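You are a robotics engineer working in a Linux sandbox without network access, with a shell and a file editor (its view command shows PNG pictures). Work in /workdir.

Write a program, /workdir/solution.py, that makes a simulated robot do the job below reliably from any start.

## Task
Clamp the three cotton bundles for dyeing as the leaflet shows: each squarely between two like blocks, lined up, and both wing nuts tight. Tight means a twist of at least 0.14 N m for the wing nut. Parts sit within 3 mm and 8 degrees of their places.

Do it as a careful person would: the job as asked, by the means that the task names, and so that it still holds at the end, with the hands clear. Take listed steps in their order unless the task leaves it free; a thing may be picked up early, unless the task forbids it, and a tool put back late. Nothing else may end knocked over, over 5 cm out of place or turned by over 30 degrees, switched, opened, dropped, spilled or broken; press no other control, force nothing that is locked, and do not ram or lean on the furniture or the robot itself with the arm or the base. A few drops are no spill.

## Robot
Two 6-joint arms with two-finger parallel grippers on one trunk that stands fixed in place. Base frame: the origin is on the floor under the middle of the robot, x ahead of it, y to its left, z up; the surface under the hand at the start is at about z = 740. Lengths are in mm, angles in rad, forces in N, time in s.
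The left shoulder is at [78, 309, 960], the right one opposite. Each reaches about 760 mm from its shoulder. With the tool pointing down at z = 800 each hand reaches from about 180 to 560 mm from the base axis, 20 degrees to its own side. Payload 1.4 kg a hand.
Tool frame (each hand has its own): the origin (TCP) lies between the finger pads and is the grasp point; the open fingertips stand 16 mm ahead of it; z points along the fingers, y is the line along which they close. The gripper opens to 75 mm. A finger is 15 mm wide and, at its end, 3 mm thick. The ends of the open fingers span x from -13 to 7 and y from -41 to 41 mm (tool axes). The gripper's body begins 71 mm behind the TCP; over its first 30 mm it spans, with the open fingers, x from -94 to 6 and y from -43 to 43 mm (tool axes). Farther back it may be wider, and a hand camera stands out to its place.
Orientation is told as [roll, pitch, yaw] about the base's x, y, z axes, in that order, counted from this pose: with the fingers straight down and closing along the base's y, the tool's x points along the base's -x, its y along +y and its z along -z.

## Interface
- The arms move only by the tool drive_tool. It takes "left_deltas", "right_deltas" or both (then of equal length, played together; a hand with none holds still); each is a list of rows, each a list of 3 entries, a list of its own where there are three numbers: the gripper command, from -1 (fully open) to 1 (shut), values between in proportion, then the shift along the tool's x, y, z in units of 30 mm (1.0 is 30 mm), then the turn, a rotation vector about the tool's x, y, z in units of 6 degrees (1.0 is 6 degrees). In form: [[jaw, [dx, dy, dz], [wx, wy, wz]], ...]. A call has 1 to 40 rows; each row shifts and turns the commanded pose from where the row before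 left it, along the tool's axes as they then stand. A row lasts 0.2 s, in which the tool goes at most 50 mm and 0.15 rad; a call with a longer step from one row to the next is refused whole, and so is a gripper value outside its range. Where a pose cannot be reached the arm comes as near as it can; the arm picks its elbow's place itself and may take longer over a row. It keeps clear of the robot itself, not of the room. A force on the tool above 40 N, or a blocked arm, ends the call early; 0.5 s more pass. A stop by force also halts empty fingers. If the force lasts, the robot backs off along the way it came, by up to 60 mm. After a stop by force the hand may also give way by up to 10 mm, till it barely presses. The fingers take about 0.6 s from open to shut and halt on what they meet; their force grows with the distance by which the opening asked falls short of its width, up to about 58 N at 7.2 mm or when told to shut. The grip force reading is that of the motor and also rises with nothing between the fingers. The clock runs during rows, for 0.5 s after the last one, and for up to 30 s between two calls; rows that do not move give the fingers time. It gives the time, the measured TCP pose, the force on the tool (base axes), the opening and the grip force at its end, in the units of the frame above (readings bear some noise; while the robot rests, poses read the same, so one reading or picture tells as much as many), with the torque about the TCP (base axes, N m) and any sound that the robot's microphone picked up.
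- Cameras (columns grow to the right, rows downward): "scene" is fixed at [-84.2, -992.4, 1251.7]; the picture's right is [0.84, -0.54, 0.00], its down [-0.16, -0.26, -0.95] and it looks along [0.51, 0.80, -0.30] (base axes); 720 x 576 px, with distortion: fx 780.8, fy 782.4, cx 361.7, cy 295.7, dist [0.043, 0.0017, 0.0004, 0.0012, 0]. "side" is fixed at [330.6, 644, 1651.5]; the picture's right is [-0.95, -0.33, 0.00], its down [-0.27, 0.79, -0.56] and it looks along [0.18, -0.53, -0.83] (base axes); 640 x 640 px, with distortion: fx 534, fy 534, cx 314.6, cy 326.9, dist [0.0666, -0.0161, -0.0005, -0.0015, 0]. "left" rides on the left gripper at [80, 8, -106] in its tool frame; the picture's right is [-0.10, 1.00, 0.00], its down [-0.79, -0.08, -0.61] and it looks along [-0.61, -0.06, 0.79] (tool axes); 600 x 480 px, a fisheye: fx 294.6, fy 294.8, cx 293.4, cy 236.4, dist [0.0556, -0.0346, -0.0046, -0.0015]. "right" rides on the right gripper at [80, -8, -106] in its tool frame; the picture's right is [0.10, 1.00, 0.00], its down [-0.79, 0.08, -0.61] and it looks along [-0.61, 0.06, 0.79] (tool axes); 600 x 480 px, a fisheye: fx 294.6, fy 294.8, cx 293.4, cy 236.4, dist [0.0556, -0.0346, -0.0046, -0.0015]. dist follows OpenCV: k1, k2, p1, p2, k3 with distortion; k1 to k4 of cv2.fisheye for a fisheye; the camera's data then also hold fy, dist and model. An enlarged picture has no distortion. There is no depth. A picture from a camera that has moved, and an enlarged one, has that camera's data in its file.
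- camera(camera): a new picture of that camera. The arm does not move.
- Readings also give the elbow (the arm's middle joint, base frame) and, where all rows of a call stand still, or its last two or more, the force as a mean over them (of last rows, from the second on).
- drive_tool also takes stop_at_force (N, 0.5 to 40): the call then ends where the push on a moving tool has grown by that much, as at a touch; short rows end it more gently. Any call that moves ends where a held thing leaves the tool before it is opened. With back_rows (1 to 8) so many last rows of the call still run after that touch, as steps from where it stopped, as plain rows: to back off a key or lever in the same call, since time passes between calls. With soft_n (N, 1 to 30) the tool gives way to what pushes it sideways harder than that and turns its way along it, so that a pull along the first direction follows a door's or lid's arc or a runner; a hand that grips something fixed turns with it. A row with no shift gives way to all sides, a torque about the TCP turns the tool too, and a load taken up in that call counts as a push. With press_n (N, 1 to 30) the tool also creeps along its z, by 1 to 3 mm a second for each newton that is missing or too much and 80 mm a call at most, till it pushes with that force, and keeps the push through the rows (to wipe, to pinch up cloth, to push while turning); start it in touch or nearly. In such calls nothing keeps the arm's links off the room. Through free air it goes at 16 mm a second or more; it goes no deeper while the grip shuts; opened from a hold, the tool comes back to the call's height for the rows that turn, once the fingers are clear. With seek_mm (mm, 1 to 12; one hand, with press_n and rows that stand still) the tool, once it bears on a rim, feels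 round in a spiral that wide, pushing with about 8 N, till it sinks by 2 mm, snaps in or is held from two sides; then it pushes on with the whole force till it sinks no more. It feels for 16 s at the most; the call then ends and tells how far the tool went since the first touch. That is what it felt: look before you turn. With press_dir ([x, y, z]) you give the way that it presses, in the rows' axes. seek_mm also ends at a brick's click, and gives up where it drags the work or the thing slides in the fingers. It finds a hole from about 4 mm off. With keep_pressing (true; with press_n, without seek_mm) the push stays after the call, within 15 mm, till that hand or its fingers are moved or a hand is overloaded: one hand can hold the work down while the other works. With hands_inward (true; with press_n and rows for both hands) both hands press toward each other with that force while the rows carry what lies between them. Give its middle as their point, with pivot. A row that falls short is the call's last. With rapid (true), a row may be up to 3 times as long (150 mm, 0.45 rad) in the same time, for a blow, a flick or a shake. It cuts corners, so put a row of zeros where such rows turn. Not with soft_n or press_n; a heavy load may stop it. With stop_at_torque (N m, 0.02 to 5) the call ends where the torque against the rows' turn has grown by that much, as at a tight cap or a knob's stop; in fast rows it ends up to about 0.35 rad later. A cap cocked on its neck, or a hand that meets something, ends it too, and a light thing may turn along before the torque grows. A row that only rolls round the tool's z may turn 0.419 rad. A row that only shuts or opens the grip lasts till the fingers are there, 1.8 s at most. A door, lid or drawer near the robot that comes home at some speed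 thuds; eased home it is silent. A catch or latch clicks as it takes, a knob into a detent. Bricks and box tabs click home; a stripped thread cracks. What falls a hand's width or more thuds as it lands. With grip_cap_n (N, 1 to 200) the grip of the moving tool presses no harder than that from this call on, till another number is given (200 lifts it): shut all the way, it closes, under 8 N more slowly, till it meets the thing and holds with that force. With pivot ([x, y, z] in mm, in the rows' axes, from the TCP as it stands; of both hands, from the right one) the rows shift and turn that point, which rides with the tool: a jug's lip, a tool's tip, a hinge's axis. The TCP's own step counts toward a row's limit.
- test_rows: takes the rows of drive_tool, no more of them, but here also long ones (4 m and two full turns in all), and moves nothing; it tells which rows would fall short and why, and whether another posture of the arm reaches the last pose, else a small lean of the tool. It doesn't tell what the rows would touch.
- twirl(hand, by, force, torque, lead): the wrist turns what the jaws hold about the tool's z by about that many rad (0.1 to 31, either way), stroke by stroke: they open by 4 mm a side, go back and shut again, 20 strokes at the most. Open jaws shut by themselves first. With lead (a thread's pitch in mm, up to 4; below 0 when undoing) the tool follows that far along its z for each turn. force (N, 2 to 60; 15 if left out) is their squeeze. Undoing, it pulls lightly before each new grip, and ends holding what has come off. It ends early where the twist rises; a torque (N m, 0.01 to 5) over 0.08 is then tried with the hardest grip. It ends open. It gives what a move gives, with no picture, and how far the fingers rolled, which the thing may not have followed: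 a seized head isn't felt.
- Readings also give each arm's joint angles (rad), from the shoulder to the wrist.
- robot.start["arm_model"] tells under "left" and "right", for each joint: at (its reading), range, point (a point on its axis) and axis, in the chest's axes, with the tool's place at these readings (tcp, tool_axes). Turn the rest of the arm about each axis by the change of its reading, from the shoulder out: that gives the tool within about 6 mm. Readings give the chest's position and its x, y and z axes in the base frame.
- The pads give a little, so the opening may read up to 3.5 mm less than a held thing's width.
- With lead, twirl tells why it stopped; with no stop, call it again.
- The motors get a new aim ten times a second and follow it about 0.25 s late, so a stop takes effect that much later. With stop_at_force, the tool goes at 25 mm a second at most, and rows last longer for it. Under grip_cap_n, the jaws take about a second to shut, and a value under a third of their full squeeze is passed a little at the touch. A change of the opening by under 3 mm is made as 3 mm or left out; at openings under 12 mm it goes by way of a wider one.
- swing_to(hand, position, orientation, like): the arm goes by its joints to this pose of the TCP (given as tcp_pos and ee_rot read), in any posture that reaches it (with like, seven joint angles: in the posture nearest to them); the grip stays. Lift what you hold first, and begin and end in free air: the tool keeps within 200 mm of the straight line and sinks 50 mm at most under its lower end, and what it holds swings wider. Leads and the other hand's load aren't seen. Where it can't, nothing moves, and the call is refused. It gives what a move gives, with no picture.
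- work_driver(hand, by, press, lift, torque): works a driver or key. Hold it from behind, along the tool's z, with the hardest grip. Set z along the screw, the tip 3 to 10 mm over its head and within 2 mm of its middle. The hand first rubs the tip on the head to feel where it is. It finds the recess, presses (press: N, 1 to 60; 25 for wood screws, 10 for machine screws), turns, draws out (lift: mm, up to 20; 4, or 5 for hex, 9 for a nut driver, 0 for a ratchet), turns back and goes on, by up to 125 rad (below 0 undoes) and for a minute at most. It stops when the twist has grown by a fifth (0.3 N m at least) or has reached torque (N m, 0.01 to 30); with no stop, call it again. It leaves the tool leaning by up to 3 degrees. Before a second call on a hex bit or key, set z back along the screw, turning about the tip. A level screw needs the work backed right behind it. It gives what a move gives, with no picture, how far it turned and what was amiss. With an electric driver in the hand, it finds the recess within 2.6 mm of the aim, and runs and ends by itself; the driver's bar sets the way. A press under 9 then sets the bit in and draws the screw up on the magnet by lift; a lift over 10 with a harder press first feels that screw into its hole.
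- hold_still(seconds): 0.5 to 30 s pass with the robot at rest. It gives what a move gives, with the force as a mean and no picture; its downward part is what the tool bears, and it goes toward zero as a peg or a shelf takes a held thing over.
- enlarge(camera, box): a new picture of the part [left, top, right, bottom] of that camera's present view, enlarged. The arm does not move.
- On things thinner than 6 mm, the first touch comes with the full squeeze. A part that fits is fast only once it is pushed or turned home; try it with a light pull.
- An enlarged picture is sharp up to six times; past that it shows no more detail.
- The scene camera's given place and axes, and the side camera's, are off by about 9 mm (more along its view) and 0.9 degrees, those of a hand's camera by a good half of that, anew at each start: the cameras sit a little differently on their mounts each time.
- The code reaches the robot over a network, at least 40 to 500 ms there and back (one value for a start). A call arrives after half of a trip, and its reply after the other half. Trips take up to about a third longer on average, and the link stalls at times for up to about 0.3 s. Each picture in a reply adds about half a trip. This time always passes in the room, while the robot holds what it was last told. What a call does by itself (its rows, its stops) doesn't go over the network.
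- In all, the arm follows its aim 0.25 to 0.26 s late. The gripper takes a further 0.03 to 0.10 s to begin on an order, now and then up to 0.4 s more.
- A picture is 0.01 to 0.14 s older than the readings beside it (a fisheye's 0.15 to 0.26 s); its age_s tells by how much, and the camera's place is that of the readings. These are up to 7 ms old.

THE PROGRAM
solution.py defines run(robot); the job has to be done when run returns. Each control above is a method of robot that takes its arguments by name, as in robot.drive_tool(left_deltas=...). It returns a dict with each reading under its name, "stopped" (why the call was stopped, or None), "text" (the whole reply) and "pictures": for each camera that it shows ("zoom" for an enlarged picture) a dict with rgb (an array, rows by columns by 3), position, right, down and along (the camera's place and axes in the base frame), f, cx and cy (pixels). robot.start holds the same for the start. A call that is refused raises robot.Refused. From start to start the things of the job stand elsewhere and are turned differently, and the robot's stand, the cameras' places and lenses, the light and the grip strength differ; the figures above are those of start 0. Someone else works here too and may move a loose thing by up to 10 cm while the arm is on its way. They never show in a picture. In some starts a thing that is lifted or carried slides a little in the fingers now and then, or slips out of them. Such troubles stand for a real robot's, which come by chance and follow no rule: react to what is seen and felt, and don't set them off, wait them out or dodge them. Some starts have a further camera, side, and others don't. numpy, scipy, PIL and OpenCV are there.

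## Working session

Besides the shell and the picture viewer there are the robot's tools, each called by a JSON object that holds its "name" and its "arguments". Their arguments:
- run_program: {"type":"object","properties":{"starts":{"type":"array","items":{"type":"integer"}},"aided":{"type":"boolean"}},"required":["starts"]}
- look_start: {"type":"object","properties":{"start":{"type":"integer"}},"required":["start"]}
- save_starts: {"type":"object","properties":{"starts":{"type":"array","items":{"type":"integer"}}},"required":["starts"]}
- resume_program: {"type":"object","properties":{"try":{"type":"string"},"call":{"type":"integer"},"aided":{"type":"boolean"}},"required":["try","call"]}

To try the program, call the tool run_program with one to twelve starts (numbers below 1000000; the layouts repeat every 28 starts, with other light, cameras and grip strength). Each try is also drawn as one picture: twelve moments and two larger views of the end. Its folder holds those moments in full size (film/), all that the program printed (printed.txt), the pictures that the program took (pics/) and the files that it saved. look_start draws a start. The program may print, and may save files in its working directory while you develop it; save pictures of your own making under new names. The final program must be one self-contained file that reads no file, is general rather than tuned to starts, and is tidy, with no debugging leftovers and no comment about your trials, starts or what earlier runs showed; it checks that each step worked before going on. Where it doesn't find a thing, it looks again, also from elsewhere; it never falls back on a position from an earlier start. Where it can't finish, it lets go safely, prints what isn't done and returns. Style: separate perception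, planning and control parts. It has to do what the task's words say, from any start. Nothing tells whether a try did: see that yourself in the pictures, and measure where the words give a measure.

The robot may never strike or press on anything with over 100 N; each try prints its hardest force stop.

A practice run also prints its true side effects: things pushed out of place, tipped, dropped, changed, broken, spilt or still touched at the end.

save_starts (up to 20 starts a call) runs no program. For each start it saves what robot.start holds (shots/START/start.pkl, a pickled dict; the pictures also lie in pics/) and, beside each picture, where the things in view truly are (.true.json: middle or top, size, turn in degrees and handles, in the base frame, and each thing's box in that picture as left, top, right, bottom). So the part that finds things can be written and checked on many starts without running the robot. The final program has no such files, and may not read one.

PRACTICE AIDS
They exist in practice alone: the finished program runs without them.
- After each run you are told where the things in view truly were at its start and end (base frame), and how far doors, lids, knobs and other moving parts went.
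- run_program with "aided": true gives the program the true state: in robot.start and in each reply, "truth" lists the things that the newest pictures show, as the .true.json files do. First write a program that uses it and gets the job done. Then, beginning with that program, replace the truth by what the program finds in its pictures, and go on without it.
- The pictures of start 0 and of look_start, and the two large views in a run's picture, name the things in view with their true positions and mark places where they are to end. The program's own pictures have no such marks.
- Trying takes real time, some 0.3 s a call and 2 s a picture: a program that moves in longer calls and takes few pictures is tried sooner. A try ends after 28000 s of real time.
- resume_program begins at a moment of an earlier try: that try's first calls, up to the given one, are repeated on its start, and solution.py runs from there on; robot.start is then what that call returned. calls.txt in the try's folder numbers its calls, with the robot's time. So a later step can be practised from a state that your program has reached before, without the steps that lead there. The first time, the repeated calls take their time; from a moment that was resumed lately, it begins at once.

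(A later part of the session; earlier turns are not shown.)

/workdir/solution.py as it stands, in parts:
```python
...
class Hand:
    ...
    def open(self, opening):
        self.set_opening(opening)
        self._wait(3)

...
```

{"name": "run_program", "arguments": {"starts": [358,360,362,364,365,368,371,374,378,381,387,389]}}

```text
start 358: the program ran to its end; ended at 1563 s after 805 calls; force stops 0; side effects: none; picture: runs/094_start358/film.png
truly, at the start (base frame, mm): dye clamp base middle [455.0, 234.0, 784.0], turned 74.0 degrees; round resist block middle [399.0, 457.0, 748.0], turned -64.0 degrees; round resist block middle [600.0, 429.0, 748.0], turned -141.0 degrees; folded cotton bundle middle [474.0, 21.0, 750.0], turned 109.0 degrees; square resist block middle [497.0, 547.0, 748.0], turned -57.0 degrees; square resist block middle [369.0, 526.0, 748.0], turned 43.0 degrees; folded cotton bundle middle [579.0, -90.0, 750.0], turned -53.0 degrees; triangle resist block middle [454.0, 676.0, 748.0], turned -39.0 degrees; triangle resist block middle [533.0, 449.0, 748.0], turned -92.0 degrees; folded cotton bundle middle [377.0, -200.0, 750.0], turned -50.0 degrees; clamp bar middle [602.0, 192.0, 746.0], turned -100.0 degrees; wing nut middle [371.0, 2.0, 750.0], turned -99.0 degrees; wing nut middle [366.0, -92.0, 750.0], turned -97.0 degrees
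truly, at the end (base frame, mm): dye clamp base middle [456.0, 231.0, 784.0], turned 64.0 degrees; round resist block middle [423.0, 163.0, 760.0], turned -36.0 degrees; round resist block middle [422.0, 163.0, 796.0], turned -178.0 degrees; folded cotton bundle middle [422.0, 164.0, 778.0], turned -27.0 degrees; square resist block middle [456.0, 230.0, 760.0], turned -26.0 degrees; square resist block middle [455.0, 231.0, 796.0], turned -26.0 degrees; folded cotton bundle middle [490.0, 299.0, 778.0], turned 64.0 degrees; triangle resist block middle [498.0, 301.0, 796.0], turned -56.0 degrees; triangle resist block middle [498.0, 301.0, 760.0], turned -56.0 degrees; folded cotton bundle middle [455.0, 231.0, 778.0], turned -26.0 degrees; clamp bar middle [456.0, 231.0, 810.0], turned -116.0 degrees; wing nut middle [398.0, 114.0, 826.0], turned -38.0 degrees; wing nut middle [513.0, 348.0, 826.0], turned -69.0 degrees; centre medallion middle [405.0, -615.0, 744.0], turned -90.0 degrees; red fabric petal middle [351.0, -715.0, 746.0], turned -88.0 degrees; blue fabric petal middle [456.0, -716.0, 746.0], turned -79.0 degrees
The three bundles are clamped and both wing nuts are tight.

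start 360: the program ran to its end; ended at 1467 s after 754 calls; force stops 0; side effects: none; picture: runs/094_start360/film.png
truly, at the start (base frame, mm): dye clamp base middle [460.0, 92.0, 784.0], turned -14.0 degrees; round resist block middle [425.0, 319.0, 748.0], turned -108.0 degrees; round resist block middle [644.0, 371.0, 748.0], turned -138.0 degrees; folded cotton bundle middle [563.0, -86.0, 750.0], turned -122.0 degrees; square resist block middle [413.0, 397.0, 748.0], turned 52.0 degrees; square resist block middle [582.0, 453.0, 748.0], turned -98.0 degrees; folded cotton bundle middle [651.0, -180.0, 750.0], turned -71.0 degrees; triangle resist block middle [401.0, 470.0, 748.0], turned -59.0 degrees; triangle resist block middle [575.0, 360.0, 748.0], turned -116.0 degrees; folded cotton bundle middle [520.0, -260.0, 750.0], turned -125.0 degrees; clamp bar middle [673.0, 94.0, 746.0], turned -84.0 degrees; wing nut middle [493.0, -136.0, 750.0], turned -92.0 degrees; wing nut middle [376.0, -140.0, 750.0], turned -18.0 degrees
truly, at the end (base frame, mm): dye clamp base middle [405.0, 170.0, 784.0], turned -79.0 degrees; round resist block middle [391.0, 244.0, 760.0], turned -173.0 degrees; round resist block middle [391.0, 244.0, 796.0], turned -148.0 degrees; folded cotton bundle middle [406.0, 169.0, 778.0], turned -80.0 degrees; square resist block middle [406.0, 169.0, 760.0], turned 101.0 degrees; square resist block middle [405.0, 169.0, 796.0], turned -79.0 degrees; folded cotton bundle middle [420.0, 95.0, 778.0], turned -169.0 degrees; triangle resist block middle [414.0, 88.0, 796.0], turned 161.0 degrees; triangle resist block middle [414.0, 88.0, 760.0], turned 161.0 degrees; folded cotton bundle middle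 [391.0, 245.0, 778.0], turned -169.0 degrees; clamp bar middle [406.0, 170.0, 810.0], turned -79.0 degrees; wing nut middle [430.0, 42.0, 826.0], turned -45.0 degrees; wing nut middle [381.0, 297.0, 826.0], turned 119.0 degrees; centre medallion middle [455.0, -715.0, 744.0], turned -90.0 degrees; red fabric petal middle [401.0, -815.0, 746.0], turned -88.0 degrees
The three bundles are clamped and both wing nuts are tight.

start 362: the program ran to its end; ended at 1769 s after 922 calls; force stops 0; side effects: none; picture: runs/094_start362/film.png
truly, at the start (base frame, mm): dye clamp base middle [433.0, 333.0, 784.0], turned -145.0 degrees; round resist block middle [350.0, 509.0, 748.0], turned -52.0 degrees; round resist block middle [431.0, 606.0, 748.0], turned -3.0 degrees; folded cotton bundle middle [502.0, 93.0, 750.0], turned -92.0 degrees; square resist block middle [330.0, 604.0, 748.0], turned -48.0 degrees; square resist block middle [515.0, 662.0, 748.0], turned -60.0 degrees; folded cotton bundle middle [589.0, -35.0, 750.0], turned -89.0 degrees; triangle resist block middle [430.0, 708.0, 748.0], turned -1.0 degrees; triangle resist block middle [420.0, 532.0, 748.0], turned -81.0 degrees; folded cotton bundle middle [367.0, -144.0, 750.0], turned 157.0 degrees; clamp bar middle [461.0, 165.0, 746.0], turned 3.0 degrees; wing nut middle [411.0, 54.0, 750.0], turned -156.0 degrees; wing nut middle [306.0, -26.0, 750.0], turned -43.0 degrees
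truly, at the end (base frame, mm): dye clamp base middle [395.0, 382.0, 784.0], turned -127.0 degrees; round resist block middle [442.0, 443.0, 760.0], turned -130.0 degrees; round resist block middle [441.0, 442.0, 796.0], turned -10.0 degrees; folded cotton bundle middle [442.0, 442.0, 778.0], turned -37.0 degrees; square resist block middle [396.0, 382.0, 760.0], turned -127.0 degrees; square resist block middle [396.0, 381.0, 796.0], turned -38.0 degrees; folded cotton bundle middle [350.0, 322.0, 778.0], turned -127.0 degrees; triangle resist block middle [346.0, 331.0, 796.0], turned -7.0 degrees; triangle resist block middle [347.0, 330.0, 760.0], turned -7.0 degrees; folded cotton bundle middle [396.0, 383.0, 778.0], turned 143.0 degrees; clamp bar middle [396.0, 382.0, 810.0], turned 53.0 degrees; wing nut middle [474.0, 486.0, 826.0], turned 15.0 degrees; wing nut middle [317.0, 279.0, 826.0], turned 74.0 degrees; centre medallion middle [405.0, -565.0, 744.0], turned -90.0 degrees; red fabric petal middle [351.0, -665.0, 746.0], turned -88.0 degrees; blue fabric petal middle [456.0, -666.0, 746.0], turned -79.0 degrees
The three bundles are clamped and both wing nuts are tight.

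start 364: the program ran to its end; ended at 1844 s after 811 calls; force stops 0; side effects: none; picture: runs/094_start364/film.png
truly, at the start (base frame, mm): dye clamp base middle [471.0, 164.0, 784.0], turned 112.0 degrees; round resist block middle [446.0, 381.0, 748.0], turned -107.0 degrees; round resist block middle [591.0, 423.0, 748.0], turned -81.0 degrees; folded cotton bundle middle [555.0, -46.0, 750.0], turned -11.0 degrees; square resist block middle [373.0, 444.0, 748.0], turned -38.0 degrees; square resist block middle [584.0, 513.0, 748.0], turned -95.0 degrees; folded cotton bundle middle [499.0, -128.0, 750.0], turned -88.0 degrees; triangle resist block middle [433.0, 502.0, 748.0], turned -84.0 degrees; triangle resist block middle [624.0, 249.0, 748.0], turned -71.0 degrees; folded cotton bundle middle [565.0, -320.0, 750.0], turned -94.0 degrees; clamp bar middle [661.0, -140.0, 746.0], turned 95.0 degrees; wing nut middle [393.0, -43.0, 750.0], turned 12.0 degrees; wing nut middle [355.0, -219.0, 750.0], turned -27.0 degrees
truly, at the end (base frame, mm): dye clamp base middle [418.0, 185.0, 784.0], turned 99.0 degrees; round resist block middle [430.0, 110.0, 760.0], turned 162.0 degrees; round resist block middle [431.0, 111.0, 796.0], turned -113.0 degrees; folded cotton bundle middle [406.0, 259.0, 778.0], turned -81.0 degrees; square resist block middle [418.0, 185.0, 760.0], turned -81.0 degrees; square resist block middle [419.0, 185.0, 796.0], turned -81.0 degrees; folded cotton bundle middle [431.0, 110.0, 778.0], turned -81.0 degrees; triangle resist block middle [414.0, 255.0, 760.0], turned -141.0 degrees; triangle resist block middle [412.0, 267.0, 796.0], turned -21.0 degrees; folded cotton bundle middle [418.0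, 185.0, 778.0], turned 99.0 degrees; clamp bar middle [418.0, 186.0, 810.0], turned 99.0 degrees; wing nut middle [438.0, 57.0, 826.0], turned 142.0 degrees; wing nut middle [397.0, 314.0, 826.0], turned -65.0 degrees; centre medallion middle [455.0, -715.0, 744.0], turned -90.0 degrees
The three bundles are clamped and both wing nuts are tight.

start 365: the program ran to its end; ended at 1953 s after 824 calls; force stops 0; side effects: none; picture: runs/094_start365/film.png
truly, at the start (base frame, mm): dye clamp base middle [596.0, -214.0, 784.0], turned -74.0 degrees; round resist block middle [405.0, 373.0, 748.0], turned -85.0 degrees; round resist block middle [464.0, 436.0, 748.0], turned -112.0 degrees; folded cotton bundle middle [456.0, -95.0, 750.0], turned -14.0 degrees; square resist block middle [317.0, 445.0, 748.0], turned -75.0 degrees; square resist block middle [479.0, 568.0, 748.0], turned 135.0 degrees; folded cotton bundle middle [441.0, -198.0, 750.0], turned -99.0 degrees; triangle resist block middle [329.0, 545.0, 748.0], turned -87.0 degrees; triangle resist block middle [352.0, 297.0, 748.0], turned -97.0 degrees; folded cotton bundle middle [402.0, -313.0, 750.0], turned -114.0 degrees; clamp bar middle [585.0, 261.0, 746.0], turned 90.0 degrees; wing nut middle [297.0, -98.0, 750.0], turned -144.0 degrees; wing nut middle [358.0, -92.0, 750.0], turned -89.0 degrees
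truly, at the end (base frame, mm): dye clamp base middle [452.0, -160.0, 784.0], turned -75.0 degrees; round resist block middle [432.0, -86.0, 760.0], turned -169.0 degrees; round resist block middle [430.0, -85.0, 796.0], turned 172.0 degrees; folded cotton bundle middle [432.0, -87.0, 778.0], turned 16.0 degrees; square resist block middle [452.0, -160.0, 760.0], turned 105.0 degrees; square resist block middle [452.0, -160.0, 796.0], turned -74.0 degrees; folded cotton bundle middle [472.0, -231.0, 778.0], turned -164.0 degrees; triangle resist block middle [475.0, -232.0, 796.0], turned -74.0 degrees; triangle resist block middle [475.0, -232.0, 760.0], turned -75.0 degrees; folded cotton bundle middle [452.0, -160.0, 778.0], turned -74.0 degrees; clamp bar middle [452.0, -160.0, 810.0], turned -75.0 degrees; wing nut middle [417.0, -34.0, 826.0], turned -148.0 degrees; wing nut middle [487.0, -285.0, 826.0], turned -161.0 degrees; centre medallion middle [405.0, -715.0, 744.0], turned -90.0 degrees
The three bundles are clamped and both wing nuts are tight.

start 368: the program ran to its end; ended at 1884 s after 826 calls; force stops 0; side effects: none; picture: runs/094_start368/film.png
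truly, at the start (base frame, mm): dye clamp base middle [475.0, 152.0, 784.0], turned -74.0 degrees; round resist block middle [421.0, 408.0, 748.0], turned -65.0 degrees; round resist block middle [487.0, 374.0, 748.0], turned -110.0 degrees; folded cotton bundle middle [708.0, 17.0, 750.0], turned -122.0 degrees; square resist block middle [398.0, 480.0, 748.0], turned 69.0 degrees; square resist block middle [574.0, 513.0, 748.0], turned -88.0 degrees; folded cotton bundle middle [612.0, -104.0, 750.0], turned -14.0 degrees; triangle resist block middle [470.0, 595.0, 748.0], turned -88.0 degrees; triangle resist block middle [623.0, 329.0, 748.0], turned -105.0 degrees; folded cotton bundle middle [557.0, -210.0, 750.0], turned -127.0 degrees; clamp bar middle [701.0, 370.0, 746.0], turned 86.0 degrees; wing nut middle [418.0, -95.0, 750.0], turned -155.0 degrees; wing nut middle [467.0, -147.0, 750.0], turned -55.0 degrees
truly, at the end (base frame, mm): dye clamp base middle [429.0, 164.0, 784.0], turned -89.0 degrees; round resist block middle [426.0, 241.0, 796.0], turned -57.0 degrees; round resist block middle [427.0, 241.0, 760.0], turned 171.0 degrees; folded cotton bundle middle [431.0, 89.0, 778.0], turned -179.0 degrees; square resist block middle [429.0, 164.0, 760.0], turned 1.0 degrees; square resist block middle [429.0, 164.0, 796.0], turned -89.0 degrees; folded cotton bundle middle [429.0, 164.0, 778.0], turned 91.0 degrees; triangle resist block middle [424.0, 83.0, 760.0], turned 151.0 degrees; triangle resist block middle [432.0, 88.0, 796.0], turned -88.0 degrees; folded cotton bundle middle [428.0, 240.0, 778.0], turned 92.0 degrees; clamp bar middle [428.0, 165.0, 810.0], turned -89.0 degrees; wing nut middle [426.0, 294.0, 826.0], turned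 -83.0 degrees; wing nut middle [431.0, 34.0, 826.0], turned 35.0 degrees; centre medallion middle [505.0, -665.0, 744.0], turned -90.0 degrees; red fabric petal middle [451.0, -765.0, 746.0], turned -88.0 degrees
The three bundles are clamped and both wing nuts are tight.

start 371: the program ran to its end; ended at 1548 s after 867 calls; force stops 0; side effects: none; picture: runs/094_start371/film.png
truly, at the start (base frame, mm): dye clamp base middle [445.0, 219.0, 784.0], turned 77.0 degrees; round resist block middle [299.0, 427.0, 748.0], turned -97.0 degrees; round resist block middle [449.0, 488.0, 748.0], turned -133.0 degrees; folded cotton bundle middle [539.0, -17.0, 750.0], turned -28.0 degrees; square resist block middle [270.0, 492.0, 748.0], turned -49.0 degrees; square resist block middle [501.0, 591.0, 748.0], turned 49.0 degrees; folded cotton bundle middle [450.0, -48.0, 750.0], turned -62.0 degrees; triangle resist block middle [421.0, 618.0, 748.0], turned -56.0 degrees; triangle resist block middle [364.0, 425.0, 748.0], turned -73.0 degrees; folded cotton bundle middle [438.0, -232.0, 750.0], turned -90.0 degrees; clamp bar middle [581.0, 341.0, 746.0], turned -93.0 degrees; wing nut middle [369.0, -64.0, 750.0], turned -64.0 degrees; wing nut middle [319.0, -66.0, 750.0], turned -71.0 degrees
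truly, at the end (base frame, mm): dye clamp base middle [435.0, 222.0, 784.0], turned 70.0 degrees; round resist block middle [409.0, 151.0, 760.0], turned -78.0 degrees; round resist block middle [408.0, 150.0, 796.0], turned 122.0 degrees; folded cotton bundle middle [434.0, 223.0, 778.0], turned -21.0 degrees; square resist block middle [433.0, 222.0, 796.0], turned 161.0 degrees; square resist block middle [434.0, 222.0, 760.0], turned -20.0 degrees; folded cotton bundle middle [409.0, 150.0, 778.0], turned -110.0 degrees; triangle resist block middle [470.0, 297.0, 760.0], turned -50.0 degrees; triangle resist block middle [469.0, 296.0, 796.0], turned -50.0 degrees; folded cotton bundle middle [461.0, 293.0, 778.0], turned 159.0 degrees; clamp bar middle [435.0, 222.0, 810.0], turned -110.0 degrees; wing nut middle [480.0, 344.0, 826.0], turned -9.0 degrees; wing nut middle [390.0, 101.0, 826.0], turned -41.0 degrees; centre medallion middle [355.0, -665.0, 744.0], turned -90.0 degrees; red fabric petal middle [301.0, -765.0, 746.0], turned -88.0 degrees; blue fabric petal middle [406.0, -766.0, 746.0], turned -79.0 degrees
The three bundles are clamped and both wing nuts are tight.

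start 374: the program ran to its end; ended at 1546 s after 776 calls; force stops 0; side effects: none; picture: runs/094_start374/film.png
truly, at the start (base frame, mm): dye clamp base middle [456.0, 288.0, 784.0], turned 136.0 degrees; round resist block middle [439.0, 466.0, 748.0], turned 171.0 degrees; round resist block middle [632.0, 566.0, 748.0], turned -55.0 degrees; folded cotton bundle middle [513.0, 8.0, 750.0], turned -91.0 degrees; square resist block middle [434.0, 554.0, 748.0], turned -80.0 degrees; square resist block middle [566.0, 652.0, 748.0], turned -119.0 degrees; folded cotton bundle middle [601.0, -49.0, 750.0], turned -118.0 degrees; triangle resist block middle [522.0, 540.0, 748.0], turned -85.0 degrees; triangle resist block middle [547.0, 462.0, 748.0], turned -94.0 degrees; folded cotton bundle middle [420.0, -217.0, 750.0], turned 93.0 degrees; clamp bar middle [662.0, 233.0, 746.0], turned -91.0 degrees; wing nut middle [384.0, 70.0, 750.0], turned 154.0 degrees; wing nut middle [420.0, -79.0, 750.0], turned -73.0 degrees
truly, at the end (base frame, mm): dye clamp base middle [421.0, 265.0, 784.0], turned 113.0 degrees; round resist block middle [452.0, 195.0, 760.0], turned 92.0 degrees; round resist block middle [450.0, 194.0, 796.0], turned -93.0 degrees; folded cotton bundle middle [451.0, 195.0, 778.0], turned -157.0 degrees; square resist block middle [422.0, 264.0, 760.0], turned -66.0 degrees; square resist block middle [421.0, 264.0, 796.0], turned -157.0 degrees; folded cotton bundle middle [391.0, 334.0, 778.0], turned -157.0 degrees; triangle resist block middle [399.0, 332.0, 760.0], turned -127.0 degrees; triangle resist block middle [399.0, 332.0, 796.0], turned -127.0 degrees; folded cotton bundle middle [421.0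, 265.0, 778.0], turned -156.0 degrees; clamp bar middle [422.0, 264.0, 810.0], turned -67.0 degrees; wing nut middle [370.0, 384.0, 826.0], turned -18.0 degrees; wing nut middle [472.0, 145.0, 826.0], turned -24.0 degrees; centre medallion middle [455.0, -615.0, 744.0], turned -90.0 degrees; red fabric petal middle [401.0, -715.0, 746.0], turned -88.0 degrees; blue fabric petal middle [506.0, -716.0, 746.0], turned -79.0 degrees
The three bundles are clamped and both wing nuts are tight.

start 378: the program ran to its end; ended at 1515 s after 725 calls; force stops 0; side effects: none; picture: runs/094_start378/film.png
truly, at the start (base frame, mm): dye clamp base middle [484.0, 130.0, 784.0], turned -89.0 degrees; round resist block middle [378.0, 336.0, 748.0], turned -125.0 degrees; round resist block middle [561.0, 388.0, 748.0], turned -130.0 degrees; folded cotton bundle middle [385.0, -4.0, 750.0], turned -141.0 degrees; square resist block middle [354.0, 459.0, 748.0], turned -100.0 degrees; square resist block middle [462.0, 441.0, 748.0], turned 115.0 degrees; folded cotton bundle middle [484.0, -184.0, 750.0], turned 21.0 degrees; triangle resist block middle [350.0, 542.0, 748.0], turned -82.0 degrees; triangle resist block middle [459.0, 345.0, 748.0], turned -80.0 degrees; folded cotton bundle middle [478.0, -306.0, 750.0], turned -68.0 degrees; clamp bar middle [599.0, -47.0, 746.0], turned 86.0 degrees; wing nut middle [393.0, -134.0, 750.0], turned 46.0 degrees; wing nut middle [307.0, -91.0, 750.0], turned 179.0 degrees
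truly, at the end (base frame, mm): dye clamp base middle [426.0, 126.0, 784.0], turned -111.0 degrees; round resist block middle [453.0, 196.0, 796.0], turned -149.0 degrees; round resist block middle [453.0, 197.0, 760.0], turned 124.0 degrees; folded cotton bundle middle [454.0, 196.0, 778.0], turned -21.0 degrees; square resist block middle [426.0, 126.0, 796.0], turned -111.0 degrees; square resist block middle [426.0, 126.0, 760.0], turned 69.0 degrees; folded cotton bundle middle [399.0, 55.0, 778.0], turned 70.0 degrees; triangle resist block middle [390.0, 52.0, 760.0], turned 129.0 degrees; triangle resist block middle [401.0, 54.0, 796.0], turned -111.0 degrees; folded cotton bundle middle [425.0, 125.0, 778.0], turned 69.0 degrees; clamp bar middle [427.0, 126.0, 810.0], turned 69.0 degrees; wing nut middle [380.0, 5.0, 826.0], turned 164.0 degrees; wing nut middle [472.0, 248.0, 826.0], turned -36.0 degrees; centre medallion middle [405.0, -715.0, 744.0], turned -90.0 degrees; red fabric petal middle [351.0, -815.0, 746.0], turned -88.0 degrees
The three bundles are clamped and both wing nuts are tight.

start 381: the program ran to its end; ended at 1494 s after 782 calls; force stops 0; side effects: none; picture: runs/094_start381/film.png
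truly, at the start (base frame, mm): dye clamp base middle [477.0, 258.0, 784.0], turned 129.0 degrees; round resist block middle [378.0, 462.0, 748.0], turned -80.0 degrees; round resist block middle [590.0, 552.0, 748.0], turned -119.0 degrees; folded cotton bundle middle [574.0, 12.0, 750.0], turned 7.0 degrees; square resist block middle [491.0, 569.0, 748.0], turned -90.0 degrees; square resist block middle [624.0, 613.0, 748.0], turned 81.0 degrees; folded cotton bundle middle [606.0, -117.0, 750.0], turned -83.0 degrees; triangle resist block middle [387.0, 660.0, 748.0], turned -54.0 degrees; triangle resist block middle [508.0, 457.0, 748.0], turned -74.0 degrees; folded cotton bundle middle [504.0, -215.0, 750.0], turned -67.0 degrees; clamp bar middle [664.0, 343.0, 746.0], turned -94.0 degrees; wing nut middle [400.0, 61.0, 750.0], turned -155.0 degrees; wing nut middle [343.0, -76.0, 750.0], turned -69.0 degrees
truly, at the end (base frame, mm): dye clamp base middle [438.0, 230.0, 784.0], turned 106.0 degrees; round resist block middle [460.0, 157.0, 760.0], turned 168.0 degrees; round resist block middle [458.0, 157.0, 796.0], turned -169.0 degrees; folded cotton bundle middle [416.0, 303.0, 778.0], turned -74.0 degrees; square resist block middle [438.0, 229.0, 760.0], turned -73.0 degrees; square resist block middle [437.0, 229.0, 796.0], turned 107.0 degrees; folded cotton bundle middle [438.0, 229.0, 778.0], turned -73.0 degrees; triangle resist block middle [424.0, 299.0, 796.0], turned -133.0 degrees; triangle resist block middle [425.0, 299.0, 760.0], turned -133.0 degrees; folded cotton bundle middle [459.0, 157.0, 778.0], turned -164.0 degrees; clamp bar middle [438.0, 230.0, 810.0], turned 107.0 degrees; wing nut middle [401.0, 354.0, 826.0],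 turned -34.0 degrees; wing nut middle [475.0, 105.0, 826.0], turned -47.0 degrees; centre medallion middle [455.0, -615.0, 744.0], turned -90.0 degrees; red fabric petal middle [401.0, -715.0, 746.0], turned -88.0 degrees; blue fabric petal middle [506.0, -716.0, 746.0], turned -79.0 degrees
The three bundles are clamped and both wing nuts are tight.

start 387: the program ran to its end; ended at 1701 s after 811 calls; force stops 0; side effects: none; picture: runs/094_start387/film.png
truly, at the start (base frame, mm): dye clamp base middle [480.0, 111.0, 784.0], turned 179.0 degrees; round resist block middle [304.0, 324.0, 748.0], turned -33.0 degrees; round resist block middle [566.0, 400.0, 748.0], turned -125.0 degrees; folded cotton bundle middle [583.0, -3.0, 750.0], turned -129.0 degrees; square resist block middle [411.0, 363.0, 748.0], turned -106.0 degrees; square resist block middle [486.0, 553.0, 748.0], turned 14.0 degrees; folded cotton bundle middle [478.0, -151.0, 750.0], turned -74.0 degrees; triangle resist block middle [486.0, 640.0, 748.0], turned -178.0 degrees; triangle resist block middle [477.0, 328.0, 748.0], turned -80.0 degrees; folded cotton bundle middle [501.0, -225.0, 750.0], turned -88.0 degrees; clamp bar middle [474.0, 227.0, 746.0], turned 6.0 degrees; wing nut middle [484.0, -78.0, 750.0], turned 45.0 degrees; wing nut middle [307.0, -72.0, 750.0], turned -62.0 degrees
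truly, at the end (base frame, mm): dye clamp base middle [417.0, -85.0, 784.0], turned 120.0 degrees; round resist block middle [455.0, -150.0, 760.0], turned -178.0 degrees; round resist block middle [455.0, -150.0, 796.0], turned 68.0 degrees; folded cotton bundle middle [417.0, -85.0, 778.0], turned -150.0 degrees; square resist block middle [416.0, -84.0, 796.0], turned -150.0 degrees; square resist block middle [416.0, -84.0, 760.0], turned -60.0 degrees; folded cotton bundle middle [378.0, -19.0, 778.0], turned -60.0 degrees; triangle resist block middle [376.0, -20.0, 796.0], turned 120.0 degrees; triangle resist block middle [386.0, -21.0, 760.0], turned -120.0 degrees; folded cotton bundle middle [456.0, -149.0, 778.0], turned -149.0 degrees; clamp bar middle [417.0, -85.0, 810.0], turned -60.0 degrees; wing nut middle [482.0, -197.0, 826.0], turned 162.0 degrees; wing nut middle [351.0, 28.0, 826.0], turned 104.0 degrees; centre medallion middle [405.0, -665.0, 744.0], turned -90.0 degrees; red fabric petal middle [351.0, -765.0, 746.0], turned -88.0 degrees; blue fabric petal middle [456.0, -766.0, 746.0], turned -79.0 degrees
The three bundles are clamped and both wing nuts are tight.

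start 389: the program ran to its end; ended at 1971 s after 984 calls; force stops 0; side effects: none; picture: runs/094_start389/film.png
truly, at the start (base frame, mm): dye clamp base middle [517.0, 87.0, 784.0], turned -79.0 degrees; round resist block middle [412.0, 212.0, 748.0], turned -105.0 degrees; round resist block middle [446.0, 316.0, 748.0], turned -87.0 degrees; folded cotton bundle middle [614.0, -128.0, 750.0], turned -133.0 degrees; square resist block middle [502.0, 389.0, 748.0], turned -83.0 degrees; square resist block middle [683.0, 500.0, 748.0], turned -127.0 degrees; folded cotton bundle middle [569.0, -223.0, 750.0], turned -75.0 degrees; triangle resist block middle [506.0, 469.0, 748.0], turned -66.0 degrees; triangle resist block middle [536.0, 313.0, 748.0], turned -67.0 degrees; folded cotton bundle middle [677.0, -254.0, 750.0], turned -52.0 degrees; clamp bar middle [650.0, 165.0, 746.0], turned -90.0 degrees; wing nut middle [436.0, -149.0, 750.0], turned -103.0 degrees; wing nut middle [393.0, -262.0, 750.0], turned -52.0 degrees
truly, at the end (base frame, mm): dye clamp base middle [435.0, 143.0, 784.0], turned -96.0 degrees; round resist block middle [443.0, 219.0, 760.0], turned 162.0 degrees; round resist block middle [443.0, 219.0, 796.0], turned -35.0 degrees; folded cotton bundle middle [435.0, 143.0, 778.0], turned 84.0 degrees; square resist block middle [436.0, 143.0, 760.0], turned -96.0 degrees; square resist block middle [435.0, 143.0, 796.0], turned 174.0 degrees; folded cotton bundle middle [443.0, 220.0, 778.0], turned -6.0 degrees; triangle resist block middle [420.0, 63.0, 760.0], turned 144.0 degrees; triangle resist block middle [429.0, 67.0, 796.0], turned -96.0 degrees; folded cotton bundle middle [427.0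, 67.0, 778.0], turned -96.0 degrees; clamp bar middle [436.0, 144.0, 810.0], turned -96.0 degrees; wing nut middle [422.0, 14.0, 826.0], turned -56.0 degrees; wing nut middle [448.0, 273.0, 826.0], turned -113.0 degrees; centre medallion middle [505.0, -765.0, 744.0], turned -90.0 degrees
The three bundles are clamped and both wing nuts are tight.
```

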